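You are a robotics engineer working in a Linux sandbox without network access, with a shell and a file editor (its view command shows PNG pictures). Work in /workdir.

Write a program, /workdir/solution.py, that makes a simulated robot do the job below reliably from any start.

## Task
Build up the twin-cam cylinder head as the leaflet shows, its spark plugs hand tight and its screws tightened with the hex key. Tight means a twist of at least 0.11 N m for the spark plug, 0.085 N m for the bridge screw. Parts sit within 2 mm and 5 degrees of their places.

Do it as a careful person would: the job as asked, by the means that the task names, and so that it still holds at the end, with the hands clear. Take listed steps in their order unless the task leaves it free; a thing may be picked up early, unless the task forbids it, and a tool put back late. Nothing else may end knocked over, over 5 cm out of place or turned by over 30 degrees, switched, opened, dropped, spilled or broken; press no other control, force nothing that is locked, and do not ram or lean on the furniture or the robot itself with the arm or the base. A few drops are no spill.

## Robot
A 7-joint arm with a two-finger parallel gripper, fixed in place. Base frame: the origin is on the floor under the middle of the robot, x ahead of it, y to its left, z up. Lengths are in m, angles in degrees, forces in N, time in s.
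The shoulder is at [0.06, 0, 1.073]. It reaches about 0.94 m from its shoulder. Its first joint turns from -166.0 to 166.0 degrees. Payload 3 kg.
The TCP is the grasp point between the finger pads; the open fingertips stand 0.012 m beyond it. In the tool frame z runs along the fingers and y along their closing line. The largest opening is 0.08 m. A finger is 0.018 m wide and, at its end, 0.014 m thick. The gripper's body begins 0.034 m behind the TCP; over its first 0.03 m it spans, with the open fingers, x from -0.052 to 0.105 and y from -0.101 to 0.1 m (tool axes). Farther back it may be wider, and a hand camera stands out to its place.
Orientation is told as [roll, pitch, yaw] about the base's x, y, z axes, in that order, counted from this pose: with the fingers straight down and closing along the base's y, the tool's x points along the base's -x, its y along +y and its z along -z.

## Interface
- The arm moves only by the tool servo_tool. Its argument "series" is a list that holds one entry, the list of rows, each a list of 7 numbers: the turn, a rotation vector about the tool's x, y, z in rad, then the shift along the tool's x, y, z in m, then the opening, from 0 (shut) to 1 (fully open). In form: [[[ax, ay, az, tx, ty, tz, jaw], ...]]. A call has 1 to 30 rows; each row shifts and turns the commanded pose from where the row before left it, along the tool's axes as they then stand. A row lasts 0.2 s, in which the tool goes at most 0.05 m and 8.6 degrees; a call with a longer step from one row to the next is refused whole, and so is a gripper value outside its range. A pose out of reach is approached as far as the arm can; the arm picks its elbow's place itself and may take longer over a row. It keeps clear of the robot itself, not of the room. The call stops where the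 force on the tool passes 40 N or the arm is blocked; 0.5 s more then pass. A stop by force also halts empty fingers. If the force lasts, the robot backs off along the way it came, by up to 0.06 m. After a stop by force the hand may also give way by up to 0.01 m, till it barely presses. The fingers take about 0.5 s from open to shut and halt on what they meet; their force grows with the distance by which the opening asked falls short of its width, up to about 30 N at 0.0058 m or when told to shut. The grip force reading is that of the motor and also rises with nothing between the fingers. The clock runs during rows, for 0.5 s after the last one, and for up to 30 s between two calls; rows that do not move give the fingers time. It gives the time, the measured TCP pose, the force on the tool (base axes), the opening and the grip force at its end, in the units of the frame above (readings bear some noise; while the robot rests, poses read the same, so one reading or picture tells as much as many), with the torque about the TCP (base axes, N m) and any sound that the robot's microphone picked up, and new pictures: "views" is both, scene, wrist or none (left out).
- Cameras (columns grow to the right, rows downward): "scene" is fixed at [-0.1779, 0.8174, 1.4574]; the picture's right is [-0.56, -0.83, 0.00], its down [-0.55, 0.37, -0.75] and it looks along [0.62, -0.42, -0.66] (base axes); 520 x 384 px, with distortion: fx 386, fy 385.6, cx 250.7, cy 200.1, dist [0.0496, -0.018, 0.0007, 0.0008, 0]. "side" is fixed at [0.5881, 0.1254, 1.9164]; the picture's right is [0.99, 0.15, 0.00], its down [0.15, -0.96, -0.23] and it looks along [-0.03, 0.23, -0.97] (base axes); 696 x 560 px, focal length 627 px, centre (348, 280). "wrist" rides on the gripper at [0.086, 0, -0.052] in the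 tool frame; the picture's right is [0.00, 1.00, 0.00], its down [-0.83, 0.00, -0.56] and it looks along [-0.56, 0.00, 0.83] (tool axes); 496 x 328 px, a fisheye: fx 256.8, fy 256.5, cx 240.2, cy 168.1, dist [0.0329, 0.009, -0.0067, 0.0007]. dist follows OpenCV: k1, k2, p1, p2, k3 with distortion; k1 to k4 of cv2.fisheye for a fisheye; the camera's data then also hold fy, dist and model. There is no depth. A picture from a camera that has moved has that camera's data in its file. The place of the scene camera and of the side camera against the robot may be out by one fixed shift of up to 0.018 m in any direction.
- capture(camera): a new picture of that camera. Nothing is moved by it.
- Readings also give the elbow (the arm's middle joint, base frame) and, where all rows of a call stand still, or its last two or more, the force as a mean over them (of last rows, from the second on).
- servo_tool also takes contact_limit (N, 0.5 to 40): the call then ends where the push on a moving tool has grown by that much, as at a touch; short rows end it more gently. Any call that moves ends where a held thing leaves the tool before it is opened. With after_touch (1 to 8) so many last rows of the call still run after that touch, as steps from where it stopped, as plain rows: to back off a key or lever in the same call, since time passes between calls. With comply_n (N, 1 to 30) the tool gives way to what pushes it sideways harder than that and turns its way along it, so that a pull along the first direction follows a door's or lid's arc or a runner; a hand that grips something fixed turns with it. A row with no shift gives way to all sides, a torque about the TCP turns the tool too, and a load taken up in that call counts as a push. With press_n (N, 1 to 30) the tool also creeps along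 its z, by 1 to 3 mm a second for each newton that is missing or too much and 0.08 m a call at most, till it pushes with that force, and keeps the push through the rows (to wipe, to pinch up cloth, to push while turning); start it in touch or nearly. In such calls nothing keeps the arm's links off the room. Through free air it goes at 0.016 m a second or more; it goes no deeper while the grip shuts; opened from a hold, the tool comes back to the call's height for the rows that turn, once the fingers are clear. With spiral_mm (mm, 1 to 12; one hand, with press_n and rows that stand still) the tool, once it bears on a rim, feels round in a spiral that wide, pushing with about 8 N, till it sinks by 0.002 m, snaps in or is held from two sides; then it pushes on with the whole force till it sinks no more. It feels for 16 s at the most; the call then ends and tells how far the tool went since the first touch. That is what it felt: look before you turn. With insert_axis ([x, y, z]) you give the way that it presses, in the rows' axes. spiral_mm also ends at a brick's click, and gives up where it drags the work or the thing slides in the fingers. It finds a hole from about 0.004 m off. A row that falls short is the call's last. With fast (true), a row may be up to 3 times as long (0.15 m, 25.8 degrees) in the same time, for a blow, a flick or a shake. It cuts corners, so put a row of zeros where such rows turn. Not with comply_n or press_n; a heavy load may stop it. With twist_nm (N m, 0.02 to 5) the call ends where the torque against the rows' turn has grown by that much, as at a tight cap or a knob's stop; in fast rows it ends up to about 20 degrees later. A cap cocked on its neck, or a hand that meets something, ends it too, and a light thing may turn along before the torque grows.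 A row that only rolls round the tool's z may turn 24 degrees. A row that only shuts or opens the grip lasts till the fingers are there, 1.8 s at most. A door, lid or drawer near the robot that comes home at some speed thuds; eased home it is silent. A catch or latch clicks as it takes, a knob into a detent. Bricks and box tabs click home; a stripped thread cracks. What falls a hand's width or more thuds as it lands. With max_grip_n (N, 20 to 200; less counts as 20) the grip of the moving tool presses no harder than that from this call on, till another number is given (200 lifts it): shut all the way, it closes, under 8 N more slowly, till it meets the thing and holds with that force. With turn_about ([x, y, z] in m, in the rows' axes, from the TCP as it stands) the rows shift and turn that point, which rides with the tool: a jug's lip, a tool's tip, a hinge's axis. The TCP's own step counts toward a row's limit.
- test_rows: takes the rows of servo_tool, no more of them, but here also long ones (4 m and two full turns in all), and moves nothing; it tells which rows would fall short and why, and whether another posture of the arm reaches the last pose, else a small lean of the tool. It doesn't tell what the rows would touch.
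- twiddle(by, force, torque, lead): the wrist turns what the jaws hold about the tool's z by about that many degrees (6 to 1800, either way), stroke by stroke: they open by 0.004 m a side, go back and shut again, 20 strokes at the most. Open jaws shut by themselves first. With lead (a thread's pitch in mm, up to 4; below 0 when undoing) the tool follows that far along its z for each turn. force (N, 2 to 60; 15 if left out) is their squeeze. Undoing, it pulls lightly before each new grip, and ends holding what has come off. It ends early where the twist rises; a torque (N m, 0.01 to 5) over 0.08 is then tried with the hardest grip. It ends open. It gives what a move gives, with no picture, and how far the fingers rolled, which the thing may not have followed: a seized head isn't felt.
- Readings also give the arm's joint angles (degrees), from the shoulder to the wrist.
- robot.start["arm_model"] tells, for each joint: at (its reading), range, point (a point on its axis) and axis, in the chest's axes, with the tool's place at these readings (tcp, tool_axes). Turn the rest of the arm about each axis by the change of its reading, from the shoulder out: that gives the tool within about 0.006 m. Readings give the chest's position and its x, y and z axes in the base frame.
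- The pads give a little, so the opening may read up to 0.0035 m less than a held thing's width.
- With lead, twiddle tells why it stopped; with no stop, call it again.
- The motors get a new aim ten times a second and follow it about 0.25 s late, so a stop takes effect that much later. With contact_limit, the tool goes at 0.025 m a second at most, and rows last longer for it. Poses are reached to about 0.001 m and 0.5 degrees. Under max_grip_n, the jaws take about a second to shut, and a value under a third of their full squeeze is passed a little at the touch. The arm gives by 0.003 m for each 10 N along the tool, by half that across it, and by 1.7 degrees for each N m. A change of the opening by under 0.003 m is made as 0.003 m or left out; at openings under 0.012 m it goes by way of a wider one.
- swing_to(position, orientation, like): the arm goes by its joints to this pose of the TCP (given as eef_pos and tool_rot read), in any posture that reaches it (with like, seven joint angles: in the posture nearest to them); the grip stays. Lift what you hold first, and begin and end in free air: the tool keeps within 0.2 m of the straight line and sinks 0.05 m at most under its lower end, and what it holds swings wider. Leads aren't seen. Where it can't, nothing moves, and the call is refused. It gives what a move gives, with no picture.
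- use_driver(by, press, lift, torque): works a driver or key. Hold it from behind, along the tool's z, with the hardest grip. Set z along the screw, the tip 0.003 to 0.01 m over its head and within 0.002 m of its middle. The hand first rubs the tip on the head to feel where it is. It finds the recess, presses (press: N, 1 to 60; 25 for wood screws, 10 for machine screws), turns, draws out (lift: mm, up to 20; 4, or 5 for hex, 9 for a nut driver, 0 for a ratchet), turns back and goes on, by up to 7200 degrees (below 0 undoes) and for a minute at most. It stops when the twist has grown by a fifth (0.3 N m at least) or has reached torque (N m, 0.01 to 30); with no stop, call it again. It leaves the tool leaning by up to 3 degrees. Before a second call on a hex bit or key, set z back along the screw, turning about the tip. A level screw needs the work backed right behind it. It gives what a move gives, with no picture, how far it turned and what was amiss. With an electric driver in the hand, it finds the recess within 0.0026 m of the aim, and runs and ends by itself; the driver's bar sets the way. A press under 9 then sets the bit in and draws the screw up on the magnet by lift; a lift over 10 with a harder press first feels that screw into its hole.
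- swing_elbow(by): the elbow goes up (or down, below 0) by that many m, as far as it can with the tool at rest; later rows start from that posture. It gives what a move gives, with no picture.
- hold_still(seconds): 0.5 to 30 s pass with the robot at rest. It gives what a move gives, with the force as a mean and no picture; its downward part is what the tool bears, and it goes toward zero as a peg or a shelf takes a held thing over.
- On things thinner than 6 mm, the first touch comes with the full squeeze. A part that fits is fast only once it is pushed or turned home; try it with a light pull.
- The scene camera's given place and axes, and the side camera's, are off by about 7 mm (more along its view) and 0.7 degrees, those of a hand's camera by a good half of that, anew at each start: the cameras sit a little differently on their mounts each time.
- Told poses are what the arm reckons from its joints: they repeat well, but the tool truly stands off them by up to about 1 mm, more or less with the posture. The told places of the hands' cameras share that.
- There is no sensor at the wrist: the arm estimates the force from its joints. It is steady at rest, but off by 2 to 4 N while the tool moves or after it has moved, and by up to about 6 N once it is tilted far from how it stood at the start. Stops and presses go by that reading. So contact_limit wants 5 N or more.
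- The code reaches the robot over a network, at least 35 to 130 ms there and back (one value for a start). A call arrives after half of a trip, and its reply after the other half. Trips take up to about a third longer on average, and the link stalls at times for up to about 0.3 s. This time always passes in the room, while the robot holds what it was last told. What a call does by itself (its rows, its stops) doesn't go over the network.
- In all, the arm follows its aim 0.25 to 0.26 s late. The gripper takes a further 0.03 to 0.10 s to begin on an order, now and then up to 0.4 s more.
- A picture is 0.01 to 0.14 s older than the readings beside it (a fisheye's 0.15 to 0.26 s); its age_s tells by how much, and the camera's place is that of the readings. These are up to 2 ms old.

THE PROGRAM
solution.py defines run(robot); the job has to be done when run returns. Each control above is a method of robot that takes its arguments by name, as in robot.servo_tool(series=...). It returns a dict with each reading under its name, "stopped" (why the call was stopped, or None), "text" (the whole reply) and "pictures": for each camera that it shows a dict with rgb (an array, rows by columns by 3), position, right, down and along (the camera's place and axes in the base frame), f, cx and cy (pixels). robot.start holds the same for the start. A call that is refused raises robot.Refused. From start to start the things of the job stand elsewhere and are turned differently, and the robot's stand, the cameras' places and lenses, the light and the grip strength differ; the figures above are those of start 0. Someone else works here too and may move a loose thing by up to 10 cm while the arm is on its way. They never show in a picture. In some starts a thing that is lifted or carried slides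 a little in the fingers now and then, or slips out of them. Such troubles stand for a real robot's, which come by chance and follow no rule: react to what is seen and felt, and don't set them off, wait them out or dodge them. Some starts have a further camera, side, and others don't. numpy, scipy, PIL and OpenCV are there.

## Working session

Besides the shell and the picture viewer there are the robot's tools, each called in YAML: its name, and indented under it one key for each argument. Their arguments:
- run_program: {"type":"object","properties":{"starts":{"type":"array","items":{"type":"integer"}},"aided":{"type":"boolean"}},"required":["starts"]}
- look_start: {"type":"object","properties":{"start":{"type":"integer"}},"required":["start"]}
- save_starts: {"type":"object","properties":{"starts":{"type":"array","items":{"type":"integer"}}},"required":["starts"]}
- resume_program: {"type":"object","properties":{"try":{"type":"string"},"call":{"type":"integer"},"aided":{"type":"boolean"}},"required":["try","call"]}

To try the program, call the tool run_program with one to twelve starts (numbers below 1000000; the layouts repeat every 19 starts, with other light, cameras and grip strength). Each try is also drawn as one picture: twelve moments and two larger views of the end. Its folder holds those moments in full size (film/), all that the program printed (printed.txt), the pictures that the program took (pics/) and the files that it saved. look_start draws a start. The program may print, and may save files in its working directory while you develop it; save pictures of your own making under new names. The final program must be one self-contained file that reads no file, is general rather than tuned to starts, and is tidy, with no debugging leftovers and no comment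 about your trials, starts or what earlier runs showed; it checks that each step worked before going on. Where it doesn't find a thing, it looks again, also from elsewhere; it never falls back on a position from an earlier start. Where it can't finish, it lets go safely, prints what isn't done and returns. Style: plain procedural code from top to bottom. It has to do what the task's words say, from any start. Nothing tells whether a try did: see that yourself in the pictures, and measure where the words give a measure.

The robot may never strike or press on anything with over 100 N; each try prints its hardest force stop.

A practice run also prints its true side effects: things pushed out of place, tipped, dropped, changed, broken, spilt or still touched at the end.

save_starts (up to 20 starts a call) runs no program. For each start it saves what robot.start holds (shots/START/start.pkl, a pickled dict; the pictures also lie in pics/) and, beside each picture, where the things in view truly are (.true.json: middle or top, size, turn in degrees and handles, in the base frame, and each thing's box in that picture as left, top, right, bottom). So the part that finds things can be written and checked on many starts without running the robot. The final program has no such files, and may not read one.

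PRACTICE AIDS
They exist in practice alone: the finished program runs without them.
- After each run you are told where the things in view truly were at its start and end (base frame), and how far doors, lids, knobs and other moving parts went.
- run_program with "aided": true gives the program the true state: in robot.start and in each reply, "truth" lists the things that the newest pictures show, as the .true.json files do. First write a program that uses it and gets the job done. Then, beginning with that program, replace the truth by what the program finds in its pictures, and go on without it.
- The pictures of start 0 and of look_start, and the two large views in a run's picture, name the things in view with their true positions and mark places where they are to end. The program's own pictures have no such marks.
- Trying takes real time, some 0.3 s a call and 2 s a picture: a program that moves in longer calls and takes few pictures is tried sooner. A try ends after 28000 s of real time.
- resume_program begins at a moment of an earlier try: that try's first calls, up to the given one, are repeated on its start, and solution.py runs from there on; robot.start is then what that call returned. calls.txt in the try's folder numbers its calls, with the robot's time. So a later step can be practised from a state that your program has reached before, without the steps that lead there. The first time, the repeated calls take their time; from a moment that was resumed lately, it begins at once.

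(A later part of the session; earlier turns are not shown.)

```bash
cd /workdir; wc -l src/*; cat dev/ed.py; cat dev/mk.py; cat dev/r.py | head -30
```

```text
   155 src/10_geometry.py
   144 src/20_arm.py
   100 src/30_edges.py
   185 src/35_shapes.py
   136 src/40_head.py
    56 src/45_find_head.py
   305 src/50_survey.py
   292 src/60_plan.py
   133 src/65_move.py
   351 src/70_handle.py
   221 src/75_drag.py
   310 src/80_job.py
  2388 total
def sub(f,a,b,n=1):
    import glob
    f=glob.glob('/workdir/src/'+f+'*')[0]
    s=open(f).read(); assert s.count(a)>=1,(f,a)
    assert n==0 or s.count(a)==1,('many',f,a)
    open(f,'w').write(s.replace(a,b))
def cut(f,a,b,new=''):
    """replace from a up to (not including) b; b None = end"""
    import glob
    f=glob.glob('/workdir/src/'+f+'*')[0]
    s=open(f).read(); i=s.index(a); j=len(s) if b is None else s.index(b,i+1)
    open(f,'w').write(s[:i]+new+s[j:])
import sys, glob, pickle, base64, zlib, re
src = ''.join(open(f).read() for f in sorted(glob.glob('/workdir/src/[0-9]*.py')))
if len(sys.argv) > 1:
    src += '\n' + open('/workdir/dev/debug.py').read()
    for f in sys.argv[1:]:
        e = open(f).read()
        e = re.sub(r'LOAD\((.*?)\)', lambda m: 'unpack(%r)' % base64.b64encode(zlib.compress(open(m.group(1).strip('\'"'), 'rb').read())).decode(), e)
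        src += '\n' + e
compile(src, 'solution.py', 'exec')
open('/workdir/solution.py', 'w').write(src.rstrip('\n') + '\n')
print(src.count('\n'), 'lines')
CP = LOAD('/tmp/cp208.pkl')
def build():
    arm['chest'] = np.array(arm['robot'].start['chest position'])
```

```bash
cd /workdir; cat src/70_handle*
```

```text
# ---------------------------------------------------------------- taking and putting

# Things that hold the key or a camshaft: where that then stands in their frames, and how deep it has gone in.
HOSTS = {'stand': ([(0, 0, 0.112)], 0.030), 'block': ([(-0.095, 0, 0.111), (-0.035, 0, 0.111)], 0.011),
         'rack': ([(0, -0.04, 0.036), (0, 0.04, 0.036)], 0.011)}
EMPTY = 0.001       # fingers that shut further than this hold nothing


def hosts(kind):
    return of_kind('rack') if kind in CAMS else of_kind('block') + of_kind('stand') if kind == 'key' else []


def has_slipped():
    return arm['load'] is not None and arm['opening'] < max(arm['width'] - 0.003, EMPTY)


def check_grip():
    if has_slipped():
        raise Trouble('the %s has slipped out of the fingers' % arm['load']['kind'])


def way_out(tool, way=Z):
    """The way along which open fingers come and go; a rolled hand keeps square to their closing line."""
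    roll = tool[2, 1]
    return way if abs(roll) < 0.08 else (Z - roll * tool[:3, 1]) / (1 - roll ** 2)


def stand_off(tools, way):
    """The poses from which open fingers come in along a way to these poses of the tool."""
    terrain, points = relief(0.004), np.vstack([fingers(0.08), PALM])
    lifts = np.full(len(tools), 0.045)
    for _ in range(20):
        poses = np.array([shift(lift * way_out(tool, way)) @ tool for lift, tool in zip(lifts, tools)])
        lifts += 0.005 * (headroom(terrain, poses, points) < 0.008)
    return poses


def approach(thing, tool, opening, way=Z):
    """Look at a thing from above and bring the fingers down to it. Gives False if it is not just where it was."""
    kind, before, above = thing['kind'], thing['pose'], stand_off([tool], way)[0] @ inverse(tool)
    arm['aim'], way = tool, way_out(tool, way)
    travel(above @ tool)
    if not thing['fitted'] and refit([look()], thing, reaches=(10, 6, 4, 2)) < 0.45:
        arm['failed'].append(tool)
        thing['pose'] = before
        find_again(thing)
        return False
    off, askew = apart(before, thing['pose'])
    if off > 0.002 or askew > 4:
        return False
    tool = thing['pose'] @ inverse(before) @ tool
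    make_room(tool)
    set_jaws(opening)
    move(shift(-0.006 * way) @ above @ tool)
    if lower(tool) > 0.003:
        arm['blocked'].append(tool)
        move(above @ tool, step=0.015)
        look_round(tool[:3, 3])
        raise Trouble('the fingers met something on the way to the %s' % kind)
    return True


def grasp(thing, number):
    """Shut the fingers on a thing. They centre it and set it square, but do not shift it along the pads."""
    grip = GRIPS[thing['kind']][number]
    nominal = inverse(grip['pose'])
    seen = min(inverse(arm['pose']) @ likenesses(thing['kind'], thing['pose']),
               key=lambda pose: np.abs(pose - nominal).sum())
    error = seen @ grip['pose']
    set_jaws(0)
    if arm['opening'] < EMPTY or not (grip['use'] > FIT or abs(arm['opening'] + 0.0008 - grip['width']) < 0.002):
        set_jaws(grip['opening'])
        rise(0.04, way_out(arm['pose']))
        find_again(thing)
        raise Trouble('the fingers did not get hold of the %s' % thing['kind'])
    held = shift(error[0, 3], 0, error[2, 3]) @ turn(Y, np.degrees(error[0, 2])) @ nominal
    arm.update(load=thing, grip=grip, number=number, held=held, width=arm['opening'])


def seeming_shift(cam, points, a, b):
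    """How far apart, in m across the line of sight, these points of a thing are in two poses."""
    sights = [apply(pose, points) - cam['pose'][:3, 3] for pose in (a, b)]
    return (np.radians(angle(*sights)) * np.linalg.norm(sights[0], axis=1)).mean()


def gauge(cam):
    """See how the load sits in the fingers, in which it may have slid or turned. Tells how far it has moved there."""
    cam, thing = mount_camera(dict(cam)), arm['load']
    pose = cam['tool'] @ arm['held']
    outline = outline_among(thing, pose)
    marks = outline(apply(inverse(pose), cam['pose'][:3, 3]))
    slides = np.mgrid[-3:10.1:0.8, -9:9.1:1.5, -10:10.1:1].reshape(3, -1).T
    poses = np.array([shift(0, 0, -down / 1000) @ cam['tool'] @ shift(along / 1000, 0, 0) @ turn(Y, tilt) @ arm['held']
                      for down, along, tilt in slides])
    strength = edge_strength(cam, marks, poses)
    crosswise, far = abs(marks[:, 3:6] @ arm['held'][1, :3]) > 0.7, apply(arm['held'], marks[:, :3])[:, 2] > 0.06
    scores = sum(strength[:, group].mean(1) for group in (crosswise & far, crosswise & ~far, ~crosswise) if group.any())
    best = poses[np.argmax(scores / (scores.max() + 1e-6) - np.abs(slides) @ [0.006, 0.01, 0.008])]
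    seen, share = fit_pose([cam], outline, best, (0.001, 0.0003, 0.001, 0.5, 1, 0.5), (4, 2.5, 2), cam['tool'])
    moved = seeming_shift(cam, corners_of(thing['kind']), pose, seen)
    if share > 0.4 and (moved > 0.003 or thing['kind'] == 'key'):
        arm['held'] = inverse(cam['tool']) @ seen
        return moved
    return 0.0


def gauge_key(tool):
    """See how the key sits in the fingers, near a pose of the tool, where the bare bench lies behind its tip."""
    steps = sorted(grid(0.24, 0.24, 0.02).reshape(-1, 3), key=np.linalg.norm)
    poses = np.array([shift(step) @ tool for step in steps])
    tip, terrain = apply(arm['held'], TIP), relief(0.02)
    sight = tip - room['mount'][:3, 3]
    behind = tip + np.linspace(0, (room['bench'] - apply(tool, tip)[2]) / (tool[2, :3] @ sight), 30)[:, None] * sight
    good = (headroom(terrain, poses, behind) > -0.001) & (headroom(terrain, poses, hand_points()) > 0.005)
    good &= inward(poses[:, :3, 3] + tool[:3, :3] @ behind[-1]) > 0
    good[good] = solve_joints(poses[good])[1]
    travel(poses[good.argmax()])
    gauge(look())


def let_go():
    """Open the fingers a little, and draw them off."""
    thing = arm['load']
    thing['pose'] = upright(thing['kind'], arm['pose'] @ arm['held'])
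    arm['load'] = None
    set_jaws(max(arm['grip']['opening'], arm['opening'] + 2 * PLAY))
    rise(0.04, way_out(arm['pose']))


def aimed(tool):
    """A tool pose that was planned for the grip as it should be, set right for the grip as it is."""
    return tool @ inverse(arm['grip']['pose']) @ inverse(arm['held'])


def set_down(tool):
    """Put the load down on the bench, and see how it has come to lie."""
    thing, arm['aim'] = arm['load'], tool
    travel(shift(0, 0, 0.03) @ tool)
    make_room(tool)
    lower(shift(0, 0, 0.0005) @ tool)
    let_go()
    find_again(thing)


def insert(tool, depth, host=None):
    """Lower the load into a hole or a bearing, which guides it over a last stretch of this depth, and let go of it."""
    kind, arm['aim'] = arm['load']['kind'], tool
    hover = shift(0, 0, depth + (0.045 if kind in CAMS else 0.028))
    if kind == 'key':
        gauge_key(hover @ tool)
    travel(hover @ aimed(tool))
    cam = look()
    if host:
        before = host['pose']
        if shown([cam], host) < 0.55 or refit([cam], host) < 0.4:
            host['pose'] = before
            if refit(pictures_of(middle_of(host['kind'], before), 0.22, 3), host) > 0.4:
                return insert(host['pose'] @ inverse(before) @ tool, depth)
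            find_again(host)
            raise Trouble('the %s is not where it was' % host['kind'])
        tool = host['pose'] @ inverse(before) @ tool
    if kind in RODS + ('bridge',) and gauge(cam):
        raise Trouble('the %s has slid in the fingers' % kind)
    goal = aimed(tool)
    make_room(goal)
    settle(shift(0, 0, depth + 0.006) @ goal)
    if lower(goal) > 0.002:
        push_down(10, **{} if kind in CAMS else dict(spiral_mm=4))
    check_grip()
    if arm['pose'][2, 3] > goal[2, 3] + depth - 0.003:
        rise(depth + 0.02)
        raise Trouble('the %s does not go into its place' % kind)
    let_go()


def stow(tool):
    """Put the key into its stand or the block, or a camshaft into the rack, whichever the tool's pose is meant for."""
    thing = arm['load']
    kind, place = thing['kind'], (tool @ inverse(arm['grip']['pose']))[:2, 3]
    host = min(hosts(kind), key=lambda host: np.linalg.norm(host['pose'][:2, 3] - place) / size_of(host['kind']))
    insert(tool, HOSTS[host['kind']][1], host)
    if locate(pictures_of(middle_of(kind, thing['pose']), 0.22, 3), thing) < 0.45:
        find_again(thing)
        raise Trouble('the %s has not stayed in the %s' % (kind, host['kind']))


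# ---------------------------------------------------------------- choosing grips and stopovers

SPOTS = grid(0.65, 0.35, 0.005) - DECK * Z      # places on the bench, in the head's frame


def inward(points):
    """How far points lie inside the part of the bench over which things were found spread."""
    spots = apply(inverse(room['head']), points)[..., :2]
    return np.minimum(spots - room['spread'].min(0), room['spread'].max(0) - spots).min(-1)


def gaps(thing, height):
    """For each spot, how far it is to any other thing that is higher than this."""
    level, to_map = relief(0, thing)
    cells = tuple((apply(to_map @ room['head'], SPOTS)[..., :2] * 1000).astype(int).transpose(2, 0, 1))
    return cv2.distanceTransform(np.uint8(level <= height), cv2.DIST_L2, 3)[cells] / 1000


def worth(thing):
    """How well each spot suits a thing that is to be taken from there: clear of others, and in easy reach."""
    places, half = apply(room['head'], SPOTS), size_of(thing['kind']) / 2
    return (np.minimum(gaps(thing, 0.001) / (half + 0.05), 1) + np.minimum(gaps(thing, 0.06) / (half + 0.15), 1)
            + np.minimum(inward(places) / (half + 0.04), 1) - ((radius(places) - 0.6) / 0.3) ** 2)


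def safe_rests(thing):
    """The ways in which a thing may be left on the bench. A camshaft would roll away."""
    kind, fallen = thing['kind'], thing['pose'][2, 2] < 0.5
    rests = STOCK[kind][1]
    if kind in CAMS or kind == 'key':
        return rests[1:] if kind == 'key' and fallen else []
    if kind == 'bridge' and fallen:
        return [*SIDES[:3], ON_END]
    return rests if kind in TAPPETS else rests[:1]


def stopovers(thing):
    """Poses in which a thing can be left on the way, to be taken anew."""
    kind, rests, poses = thing['kind'], safe_rests(thing), []
    if hosts(kind):
        turns = ([turn(Z, yaw) @ turn(X, roll) for yaw in (0, 180) for roll in range(0, 360, 18)] if kind in CAMS
                 else [turn(Z, yaw) for yaw in range(0, 180, 15)])
        held = np.array([host['pose'] @ shift(spot) @ way
                         for host in hosts(kind) for spot in HOSTS[host['kind']][0] for way in turns])
        poses += list(held[headroom(relief(0, thing), held, surface_of(kind)) > (-0.004 if kind in CAMS else -0.04)])
    if rests:
        value, terrain, points = worth(thing), relief(0.012, thing), apply(rests[0], surface_of(kind)) * [1, 1, 0]
        for _ in range(2 if kind in TAPPETS else 4):
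            spot = SPOTS[np.unravel_index(value.argmax(), value.shape)]
            value[np.linalg.norm(SPOTS - spot, axis=2) < 0.12] = -np.inf
            for yaw in range(0, 360, 90 if kind in TAPPETS else 30):
                place = room['head'] @ shift(spot) @ turn(Z, yaw)
                if inward(apply(place, points)).min() > 0 and headroom(terrain, place[None], points)[0] > -0.001:
                    poses += [place @ rest for rest in rests]
    return poses


def by_stopovers(thing, to_go):
    """For each grip, the cost of reaching the goal by way of stopovers, and the tool's pose at the first of them."""
    kind, maps, tables = thing['kind'], surroundings(thing), []
    for pose in stopovers(thing):
        costs, tools = grip_costs(kind, pose, (FIT, CARRY), maps)
        tables.append((costs, costs, tools))
        for tilt in (-22, 22) if kind in TAPPETS else ():       # let go of aslant, a tappet settles by itself
            aslant = shift(0, 0, 0.0047) @ pose @ shift(0, 0, 0.012) @ turn(Y, tilt) @ shift(0, 0, -0.012)
            tables.append((costs + 4, *grip_costs(kind, aslant, (CARRY,), maps)))
    if not tables:
        raise Trouble('there is no room to put the %s down' % kind)
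    takes, puts, tools = (np.array(part) for part in zip(*tables))
    onward = to_go
    for _ in range(5):
        total = puts + 5 + (takes + onward).min(1, keepdims=True)
        onward = np.minimum(to_go, total.min(0))
    return total.min(0), tools[total.argmin(0), np.arange(len(to_go))]


def stop_over(tool):
    kind = arm['load']['kind']
    if kind in CAMS or kind == 'key' and (tool @ inverse(arm['grip']['pose']))[2, 2] > 0.5:
        stow(tool)
    else:
        set_down(tool)


def put_aside(to_go=None):
    """Leave the load at a stopover, which suits what is to follow if that is known."""
    thing = arm['load']
    costs, tools = by_stopovers(thing, np.zeros(len(GRIPS[thing['kind']])) if to_go is None else to_go)
    if np.isinf(costs[arm['number']]):
        raise Trouble('there is no room to put the %s down' % thing['kind'])
    stop_over(tools[arm['number']])


def outward(thing):
    """The slope on which the hand leans away from the nearest side of the head."""
    x, y, _ = apply(inverse(room['head']), middle_of(thing['kind'], thing['pose']))
    return (0.8 * np.sign(x), 0) if abs(x) - 0.02 > abs(y) else (0, 0.8 * np.sign(y))


def best_pick(candidates, to_go):
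    """The cheapest way to take one of these things, given what each grip costs from there on."""
    best = dict(cost=np.inf)
    for aslant in (False, True):
        for thing in candidates:
            slope = outward(thing) if aslant else (0, 0)
            way, maps = room['head'][:3, :3] @ (*slope, 1), surroundings(thing, slope)
            costs, tools = grip_costs(thing['kind'], thing['pose'], (FIT, CARRY), maps, np.isfinite(to_go))
            some = np.flatnonzero(np.isfinite(costs))
            if aslant and len(some):
                costs[some[~solve_joints(stand_off(tools[some], way))[1]]] = np.inf
            n = np.argmin(costs + to_go)
            if costs[n] + to_go[n] < best['cost']:
                best = dict(cost=costs[n] + to_go[n], thing=thing, number=n, tool=tools[n], way=way)
        if np.isfinite(best['cost']):
            break
    return best


def pick_up(plan):
    thing = plan['thing']
    if not approach(thing, plan['tool'], GRIPS[thing['kind']][plan['number']]['opening'], plan['way']):
        return False
    grasp(thing, plan['number'])
    rise(0.045 if thing['kind'] == 'key' else 0.025, plan['way'])
    check_grip()
    return True


def on_head(thing):
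    x, y, z = apply(inverse(room['head']), middle_of(thing['kind'], thing['pose']))
    return abs(x) < 0.13 and abs(y) < 0.1 and z > -0.01


def fetch(kind, goal, uses=(FIT,), wanted=True):
    """Get a loose thing into a grip that suits a goal, with stopovers if need be. Gives the tool's pose there."""
    for _ in range(20):
        if arm['load'] and arm['load']['kind'] != kind:
            put_aside()
        strays = [thing for thing in loose(kind) if on_head(thing)][:1]
        to_go, ends = grip_costs(kind, goal, uses, surroundings(strays[0] if strays else None), wanted)
        if np.isinf(to_go.min()):
            raise Trouble('the hand does not get to the place of the %s' % kind)
        if arm['load']:
            if np.isfinite(to_go[arm['number']]):
                return ends[arm['number']]
            put_aside(to_go)
            continue
        candidates = strays or loose(kind)
        plan = best_pick([thing for thing in candidates
                          if kind in CAMS or not strays and (kind not in RODS or lies_flat(thing))], to_go)
        if plan['cost'] >= to_go.min() + 7:
            via, stops = by_stopovers(candidates[0], to_go)
            detour = best_pick(candidates, via)
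            if detour['cost'] < plan['cost']:
                if pick_up(detour):
                    stop_over(stops[detour['number']])
                continue
            if np.isinf(plan['cost']):
                dislodge(candidates, np.minimum(via, to_go) - to_go.min())
                continue
        if pick_up(plan):
            return ends[plan['number']]
    raise Trouble('no %s could be taken' % kind)
```

```bash
cd /workdir; cat src/80_job*; cat src/20_arm*
```

```text
# ---------------------------------------------------------------- the job

# In the leaflet's order: the kind, its seat in the head's frame, the height over the seat at which it is let go of,
# and how deep it has gone in by then.
PARTS = ([('plug', (x, 0, -0.012), 0.006, 0.006) for x in (-PLUG_X, PLUG_X)]
         + [('large tappet', (x, CAM_Y, -0.0146), 0.004, 0.0106) for x in BORE_X]
         + [('small tappet', (x, -CAM_Y, -0.0146), 0.004, 0.0106) for x in BORE_X]
         + [('inlet cam', (0, CAM_Y, WALL), 0, 0.011), ('exhaust cam', (0, -CAM_Y, WALL), 0, 0.011)]
         + [('bridge', (x, 0, WALL), 0, 0.0085) for x in (-WALL_X, WALL_X)]
         + [('screw', (x, y, 0.0207), 0.009, 0.0108) for x in (-WALL_X, WALL_X) for y in (-SCREW_Y, SCREW_Y)])
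TEETH = {'inlet cam': 2.0, 'exhaust cam': 1.3}       # a camshaft's roll at which a gap of its sprocket is on top
DRIVEN = 0.0067         # how far the key's tip goes below the top of a loose screw as it drives that home


def recover():
    """After a mishap: look for what has been dropped, or put down what is held so that it is taken anew."""
    arm['failed'].append(arm['aim'])
    thing = arm['load']
    if has_slipped():
        pose = arm['pose'] @ arm['held']
        thing['pose'], arm['load'] = shift(0, 0, room['bench'] - middle_of(thing['kind'], pose)[2]) @ pose, None
        set_jaws(arm['grip']['opening'])
        find_again(thing)
    elif thing and thing['kind'] != 'key':
        put_aside()


def persist(step, *arguments):
    """Take a step, anew after each mishap. Pictures that show nothing to go by raise a ValueError or an IndexError."""
    for tries in range(6):
        try:
            if tries:
                recover()
            return step(*arguments)
        except (Trouble, ValueError, IndexError) as trouble:
            print('Trying again:', trouble)
    raise Lost('a step failed again and again')


def is_seated(thing, seat, views):
    """Whether a thing's pose, as these pictures gave it, is that of its seat.

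    Of a screw only the head shows, and a camshaft may be rolled.
    """
    kind, points = thing['kind'], corners_of(thing['kind'])
    if kind == 'screw' or kind in CAMS:
        points = [0.028 * Z] if kind == 'screw' else [-0.1 * X, 0.1 * X]
    elif angle(seat[:3, 2], thing['pose'][:3, 2]) > 5.5:
        return False
    return all(seeming_shift(view, points, upright(kind, seat), thing['pose']) < 0.002 for view in views)


def sits(thing, seat):
    """Whether a picture shows a thing in its seat."""
    thing['pose'], cam = upright(thing['kind'], seat), look()
    return refit([cam], thing, 0.001, 1) > 0.4 and is_seated(thing, seat, [cam])


def second_look(thing, seat, cams=None):
    """The same from several sides. If the thing is not in its seat, this finds where it is."""
    cams, tries = cams or pictures_of(middle_of(thing['kind'], seat), 0.2, 3), []
    for height in (0, 0.005, 0.01):
        thing['pose'] = upright(thing['kind'], shift(0, 0, height) @ seat)
        refit(cams, thing, 0.003, 5, (9, 6, 4))
        if thing['kind'] in CAMS:
            fit_roll(cams, thing, range(-60, 61, 15))
        tries.append((refit(cams, thing, 0.001, 2), thing['pose']))
    share, thing['pose'] = max(tries, key=lambda item: item[0])
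    if share < 0.4 and not thing['fitted']:
        find_again(thing)
    return share >= 0.4 and is_seated(thing, seat, cams)


def press_home(thing, seat):
    """Press a thing down with the shut fingertips. Tells how far over its seat it stands; below zero if not felt."""
    thing['pose'] = seat
    costs, tools = grip_costs(thing['kind'], seat, (PRESS,), surroundings(thing))
    tool = arm['aim'] = tools[costs.argmin()]
    travel(shift(0, 0, 0.04) @ tool)
    set_jaws(0)
    move(shift(0, 0, 0.02) @ tool)
    high = lower(shift(0, 0, -0.003) @ tool, 8) - 0.003
    if high > 0.0015:
        push_down(22)
        high = arm['pose'][2, 3] - tool[2, 3]
    rise(0.04)
    return high


def tighten_plug(plug, seat):
    """Screw a plug in with the fingers; tells whether it has come tight at its seat's height."""
    top = posture(apply(seat, 0.064 * Z), 45)
    travel(shift(0, 0, 0.04) @ top)
    set_jaws(0.04)
    lower(top)
    for _ in range(6):
        stopped = call('twiddle', by=1800, force=15, torque=0.2, lead=1.25)['stopped']
        if stopped:
            break
    set_jaws(0.04)
    rise(0.05)
    return bool(stopped) and (sits(plug, seat) or second_look(plug, seat))


def place(kind, seat, drop, depth):
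    """Put a part of this kind into its seat, unless one that has been lost has fallen in by itself."""
    thing = dict(kind=kind, pose=seat, fitted=True)
    if kind in missing() and second_look(thing, seat) and (kind not in TAPPETS or press_home(thing, seat) > -0.0015):
        things.append(thing)
        thing['fitted'] = False
    else:
        tool = fetch(kind, shift(0, 0, drop) @ seat)
        thing = arm['load']
        insert(tool, depth)
    return thing


def lobe_contrast(cam, kind, pose):
    """How plainly a picture shows the noses of a camshaft's lobes where this pose puts them, on any background."""
    marks = outline_of(SHAPES[kind], apply(inverse(pose), cam['pose'][:3, 3]))
    noses = marks[(abs(marks[:, 0]) < 0.07) & (np.hypot(marks[:, 1], marks[:, 2]) > 0.016) & (abs(marks[:, 3]) < 0.5)]
    if not len(noses):
        return 0.0
    return np.max([edge_strength(cam, np.hstack([noses[:, :6], np.tile(change, (len(noses), 1))]), pose[None])
                   for change in (LIGHTER, -LIGHTER, WARMER, -WARMER)], 0).mean()


def gauge_roll(thing, seat, cams):
    """How far a camshaft is rolled: roughly known by its lobes, and finely by the twenty teeth of its sprocket."""
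    kind, roll = thing['kind'], heading((inverse(seat) @ thing['pose'])[1:3, 1])
    cam = pictures_of(apply(seat, -0.112 * X), 0.14, 1, seat[:3, :3] @ (1, 0, -0.6))[0]
    rims = circle(0.0243, 120) + grid(0.0015, 0.0015, 0.0003).reshape(-1, 1, 3)[..., :2]
    pixels = project(cam, apply(seat, np.insert(rims, 0, -0.112, axis=2)))
    light = hues(sample(cam['rgb'], pixels))[2]
    ripple = np.clip(light - gaussian_filter1d(light, 3, mode='wrap'), -0.15, 0.15) * sample(cam['clear'], pixels)
    wave = max(ripple @ np.exp(2j * np.pi * np.arange(120) / 6), key=abs)
    if abs(wave) > 3:
        steps = wrap(np.angle(wave, deg=True) + 20 * (TEETH[kind] - roll)) / 20 + np.array([0, -18, 18])
        roll += max(steps, key=lambda step: sum(lobe_contrast(view, kind, thing['pose'] @ turn(X, step))
                                                for view in cams + [cam]))
    thing['pose'] = seat @ turn(X, roll)
    return roll


def roll_back(thing, seat):
    """Turn a camshaft that lies in its bearings till its lobes stand as they should."""
    plan, pose = best_pick([thing], grip_costs(thing['kind'], seat, (FIT,), surroundings(thing))[0]), thing['pose']
    if np.isfinite(plan['cost']) and approach(thing, plan['tool'], GRIPS[thing['kind']][plan['number']]['opening']):
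        grasp(thing, plan['number'])
        send(rows_along([shift(0, 0, 0.001) @ seat @ inverse(pose) @ arm['pose']]) + still())
        let_go()


def confirm(thing, seat):
    """Whether a part that has just been put in sits as it should."""
    if thing['kind'] in RODS:
        return sits(thing, seat) or second_look(thing, seat)
    if thing['kind'] not in CAMS:
        high = press_home(thing, seat)
        if high < -0.0015:
            find_again(thing)
            return False
        return high < 0.0015 or second_look(thing, seat)
    for _ in range(4):
        cams = pictures_of(middle_of(thing['kind'], seat), 0.2, 3)
        if not second_look(thing, seat, cams):
            break
        if abs(gauge_roll(thing, seat, cams)) < 3:
            return True
        roll_back(thing, seat)
    return False


def install(kind, seat, drop, depth):
    """Fit a part of this kind, anew if it does not come to sit as it should."""
    # A plug rests on its thread at first; the other parts drop into their seats.
    rest, fall = (shift(0, 0, drop) @ seat, 0) if kind == 'plug' else (seat, drop)
    for _ in range(4):
        thing = persist(place, kind, rest, fall, depth)
        if persist(confirm, thing, rest):
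            break
    else:
        raise Lost('the %s does not come to sit in its place' % kind)
    if kind == 'plug':
        thing['tight'] = any(persist(tighten_plug, thing, seat) for _ in range(2))
    forget(thing)
    things.append(dict(thing, pose=seat, fitted=True))
    arm.update(failed=[], blocked=[])


def hold_key(screw):
    """Get the key into the hand so that it sits straight there."""
    for _ in range(3):
        fetch('key', room['head'] @ shift(0, -SCREW_Y, 0.18))
        gauge_key(posture(apply(screw['pose'], 0.168 * Z), 90))
        off, askew = apart(arm['held'], inverse(arm['grip']['pose']))
        if off < 0.007 and askew < 3.5:
            return
        put_aside()
    raise Trouble('the key does not sit straight in the fingers')


def tighten_screw(screw, spin):
    """Drive a screw home with the key; tells whether it has come tight, with the tip where it belongs."""
    hold_key(screw)
    top, tip = apply(screw['pose'], 0.0306 * Z), apply(arm['held'], TIP)
    tools = [posture(top + 0.0065 * Z, spin, lean) @ shift(-tip) for lean in np.arange(0, 5, 0.25)]
    stretches = np.linalg.norm(chain(solve_joints(tools)[0])[2][:, 5] - SHOULDER, axis=1)
    tool = arm['aim'] = tools[np.argmin(np.maximum(stretches, STRETCH))]       # it leans no more than reach calls for
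    travel(shift(0, 0, 0.01) @ tool)
    settle(tool)
    for _ in range(8):
        stopped = call('use_driver', by=3600, press=10, lift=5, torque=0.25)['stopped']
        if stopped or has_slipped():
            break
        if angle(arm['pose'][:3, 2], tool[:3, 2]) > 1.5:
            pivot = apply(arm['pose'], tip)
            send(rows_along([shift(pivot) @ swing(arm['pose'][:3, 2], tool[:3, 2]) @ shift(-pivot) @ arm['pose']]))
    end = arm['pose']       # on its way out the key is rocked about its shaft, so that it does not stick
    send(rows_along([end @ turn(Z, -0.5 - 2 * (n % 2)) @ shift(0, 0, -0.0012 * n) for n in range(1, 16)]))
    check_grip()
    miss = apply(end, tip) - (top - DRIVEN * Z)
    return 'twist' in (stopped or '') and np.linalg.norm(miss[:2]) < 0.0045 and -0.005 < miss[2] < 0.003


def key_is_home():
    return any(key is not arm['load']
               and np.linalg.norm(key['pose'][:3, 3] - apply(stand['pose'], HOSTS['stand'][0][0])) < 0.008
               and abs(key['pose'][:3, 0] @ turn(Z, room['key yaw'])[:3, 0]) > 0.9
               for key in of_kind('key') for stand in of_kind('stand'))


def return_key():
    if not key_is_home():
        stand = loose('stand')[0]['pose']
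        stow(fetch('key', shift(apply(stand, HOSTS['stand'][0][0])) @ turn(Z, room['key yaw']), (FIT, CARRY)))
    if not key_is_home():
        raise Trouble('the key does not stand as it did')


def prepare():
    persist(find_head)
    persist(take_stock, FIRST_ROWS)
    if missing():
        persist(take_stock, SECOND_ROWS)
    room['key yaw'] = heading(loose('key')[0]['pose'][:3, 0])
    room['spread'] = apply(inverse(room['head']), [middle_of(thing['kind'], thing['pose']) for thing in things])[:, :2]


def fitted(kind):
    return [thing for thing in of_kind(kind) if thing['fitted']]


def build():
    for kind, spot, drop, depth in PARTS:
        seat = room['head'] @ shift(spot)
        if not any(apart(thing['pose'], seat)[0] < 0.005 for thing in fitted(kind)):
            install(kind, seat, drop, depth)
    for spin in 2 * (135, 60, 170, 100, 25):        # where the key misses a recess, it comes back turned another way
        for screw in fitted('screw'):
            screw['tight'] = screw.get('tight') or persist(tighten_screw, screw, spin)


def check_camshafts():
    """The later work may have rolled a camshaft in its bearings."""
    for kind, spot, _, _ in PARTS:
        if kind in CAMS and not all(persist(confirm, thing, room['head'] @ shift(spot)) for thing in fitted(kind)):
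            print('Not done: the %s is not known to lie as it should' % kind)


def wind_up():
    """Put down whatever is still in the hand, and take the hand clear."""
    if arm['load'] and not has_slipped():
        put_aside()
    if 'head' in room:
        travel(posture(apply(room['head'], (0, -0.1, 0.25)), 0))


def report():
    for kind in dict.fromkeys(part[0] for part in PARTS):
        short = STOCK[kind][0] - len(fitted(kind))
        slack = sum(not thing.get('tight') for thing in fitted(kind)) if kind in RODS else 0
        if short or slack:
            print('Not done: %s, %d not fitted and %d not known to be tight' % (kind, short, slack))
    if 'key yaw' not in room or not key_is_home():
        print('Not done: the key is not known to be back in its stand')


def attempt(step, *arguments):
    """Whether a step could be carried through."""
    try:
        step(*arguments)
        return True
    except Exception as reason:
        print('Stopped:', reason)
        return False


def run(robot):
    start_up(robot)
    if attempt(prepare):
        attempt(build)
        attempt(persist, return_key)
        attempt(check_camshafts)
    if not attempt(persist, wind_up) and arm['load']:
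        attempt(lower, shift(0, 0, room['bench'] - arm['pose'][2, 3]) @ arm['pose'])
        attempt(let_go)
    report()


# ---------------------------------------------------------------- the arm

def call(name, **arguments):
    """Use one of the robot's controls and keep its readings."""
    try:
        reply = getattr(arm['robot'], name)(**arguments)
    except arm['robot'].Refused as refusal:
        raise Trouble(refusal)
    take_readings(reply)
    return reply


def take_readings(reply):
    if 'eef_pos' in reply:
        rotation = Rotation.from_euler('xyz', reply['tool_rot'], degrees=True).as_matrix()
        arm.update(pose=frame(rotation, reply['eef_pos']) @ DOWN, opening=reply['opening'],
                   force=np.array(reply['wrist_force']), joints=np.array(reply['joint angles']))


def chain(joints):
    """Tool poses, joint axes and joint points for rows of joint angles."""
    model = arm['model']
    rotation, offset = np.tile(np.eye(3), (len(joints), 1, 1)), np.tile(arm['chest'], (len(joints), 1))
    axes, points = [], []
    for j in range(7):
        axes.append(rotation @ unit(model['axis'][j]))
        points.append(rotation @ np.array(model['point'][j]) + offset)
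        step = Rotation.from_rotvec(axes[j] * np.radians(joints[:, j:j + 1] - model['at'][j])).as_matrix()
        rotation = step @ rotation
        offset = np.einsum('nij,nj->ni', step, offset - points[j]) + points[j]
    poses = np.tile(np.eye(4), (len(joints), 1, 1))
    poses[:, :3, :3] = rotation @ Rotation.from_matrix(np.array(model['tool_axes']).T).as_matrix()
    poses[:, :3, 3] = rotation @ np.array(model['tcp']) + offset
    return poses, np.stack(axes, 1), np.stack(points, 1)


def spin_of(pose):
    """The tool's turn about its own axis, counted from the radial direction, within the last joint's range."""
    upright = swing(pose[:3, 2], -Z) @ pose
    return wrap(heading(-upright[:3, 0]) - azimuth(pose[:3, 3]) - 45) + 45


def solve_joints(poses, seeds=None):
    """Joint angles, elbow up, for each tool pose, and whether the pose is reached well inside the joints' ranges."""
    poses = np.array(poses)
    low, high = np.array(arm['model']['range']).T + [[7], [-7]]
    high[3], low[3] = 168, 29
    easy = np.array([[azimuth(p[:3, 3]), 30, 0, 105, 0, 50, -spin_of(p)] for p in poses])
    joints = np.clip(easy if seeds is None else seeds, low, high)
    for n in range(45):
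        now, axes, points = chain(joints)
        miss = np.concatenate([poses[:, :3, 3] - now[:, :3, 3], 0.2 * Rotation.from_matrix(
            poses[:, :3, :3] @ now[:, :3, :3].transpose(0, 2, 1)).as_rotvec()], 1)
        slope = np.concatenate([np.cross(axes, now[:, None, :3, 3] - points), 0.2 * axes], 2).transpose(0, 2, 1)
        pull = np.radians(easy - joints) * np.array([0.1, 0, 0.3, 0, 0.05, 0, 0]) * (n < 25 and seeds is None)
        free = np.ones_like(joints)
        for _ in range(2):
            used = slope * free[:, None]
            rest = miss - np.einsum('nij,nj->ni', used, pull)
            gain = np.linalg.solve(used @ used.transpose(0, 2, 1) + 2e-4 * np.eye(6), rest[..., None])
            step = np.degrees((used.transpose(0, 2, 1) @ gain)[..., 0] + pull * free)
            free = free * ~(((joints <= low) & (step < 0)) | ((joints >= high) & (step > 0)))
        step *= np.minimum(1, 15 / (np.abs(step).max(1, keepdims=True) + 1e-9))
        joints = np.clip(joints + step, low, high)
    return joints, np.linalg.norm(miss, axis=1) < 0.0004


def rows_along(poses, step=0.04, start=None):
    """Rows that take the tool through these poses in straight lines."""
    rows, here = [], arm['pose'] if start is None else start
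    for goal in poses:
        spin = Rotation.from_matrix(here[:3, :3].T @ goal[:3, :3]).as_rotvec()
        way = goal[:3, 3] - here[:3, 3]
        n = int(max(1, np.ceil(np.linalg.norm(way) / step), np.ceil(np.degrees(np.linalg.norm(spin)) / 8)))
        for i in range(n):
            axes = here[:3, :3] @ Rotation.from_rotvec(spin * i / n).as_matrix()
            rows.append([*map(float, spin / n), *map(float, axes.T @ way / n), arm['jaw']])
        here = goal
    return rows


def still(n=1):
    return [[0.0] * 6 + [arm['jaw']] for _ in range(n)]


def send(rows, **options):
    for i in range(0, len(rows), 30):
        reply = call('servo_tool', series=[rows[i:i + 30]], **options)
        if reply['stopped']:
            break
    return reply


def move(*poses, step=0.04):
    """Go through free air in straight lines."""
    for way in (poses, poses[-1:]):
        reply = send(rows_along(way, step))
        off, askew = apart(arm['pose'], poses[-1])
        if reply['stopped'] or off > 0.03:
            break
        if off < 0.004 and askew < 2:
            return
    raise Trouble('the arm did not get there: %s' % reply['stopped'])


def settle(goal, tolerance=0.0004):
    """Come to a pose exactly. The arm ignores very short steps, so it comes in anew from a little above."""
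    for _ in range(4):
        off, askew = apart(arm['pose'], goal)
        if off < tolerance and askew < 0.3:
            return
        above = shift(0, 0, 0.004) @ goal
        wide = [above @ turn((1, 1, 1), 1.5)] if askew >= 0.3 else []
        if send(rows_along(wide + [above, goal]) + still())['stopped']:
            raise Trouble('the arm met something')


def set_jaws(opening, **options):
    arm['jaw'] = float(np.clip(opening / 0.08, 0, 1))
    return send(still(3), **options)


def lower(goal, limit=6):
    """Go slowly to a pose, and stop at a touch. Tells how far above that pose the tool ends."""
    for _ in range(2):
        way = arm['pose'][:3, 3] - goal[:3, 3]
        near = shift(way * min(1, 0.008 / np.linalg.norm(way))) @ goal
        rows = rows_along([near], 0.004) if np.linalg.norm(way) > 0.009 else []
        send(rows + rows_along([goal], 0.0015, near if rows else None), contact_limit=limit)
        short = arm['pose'][2, 3] - goal[2, 3]
        if short < 0.002:
            break
    return short


def push_down(force, rows=None, **options):
    """Press straight down with a force, through some rows or at rest."""
    return send(rows or still(8), press_n=force, insert_axis=(-arm['pose'][2, :3]).tolist(), **options)


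def rise(height, way=Z):
    move(shift(height * way) @ arm['pose'], step=0.015)
```

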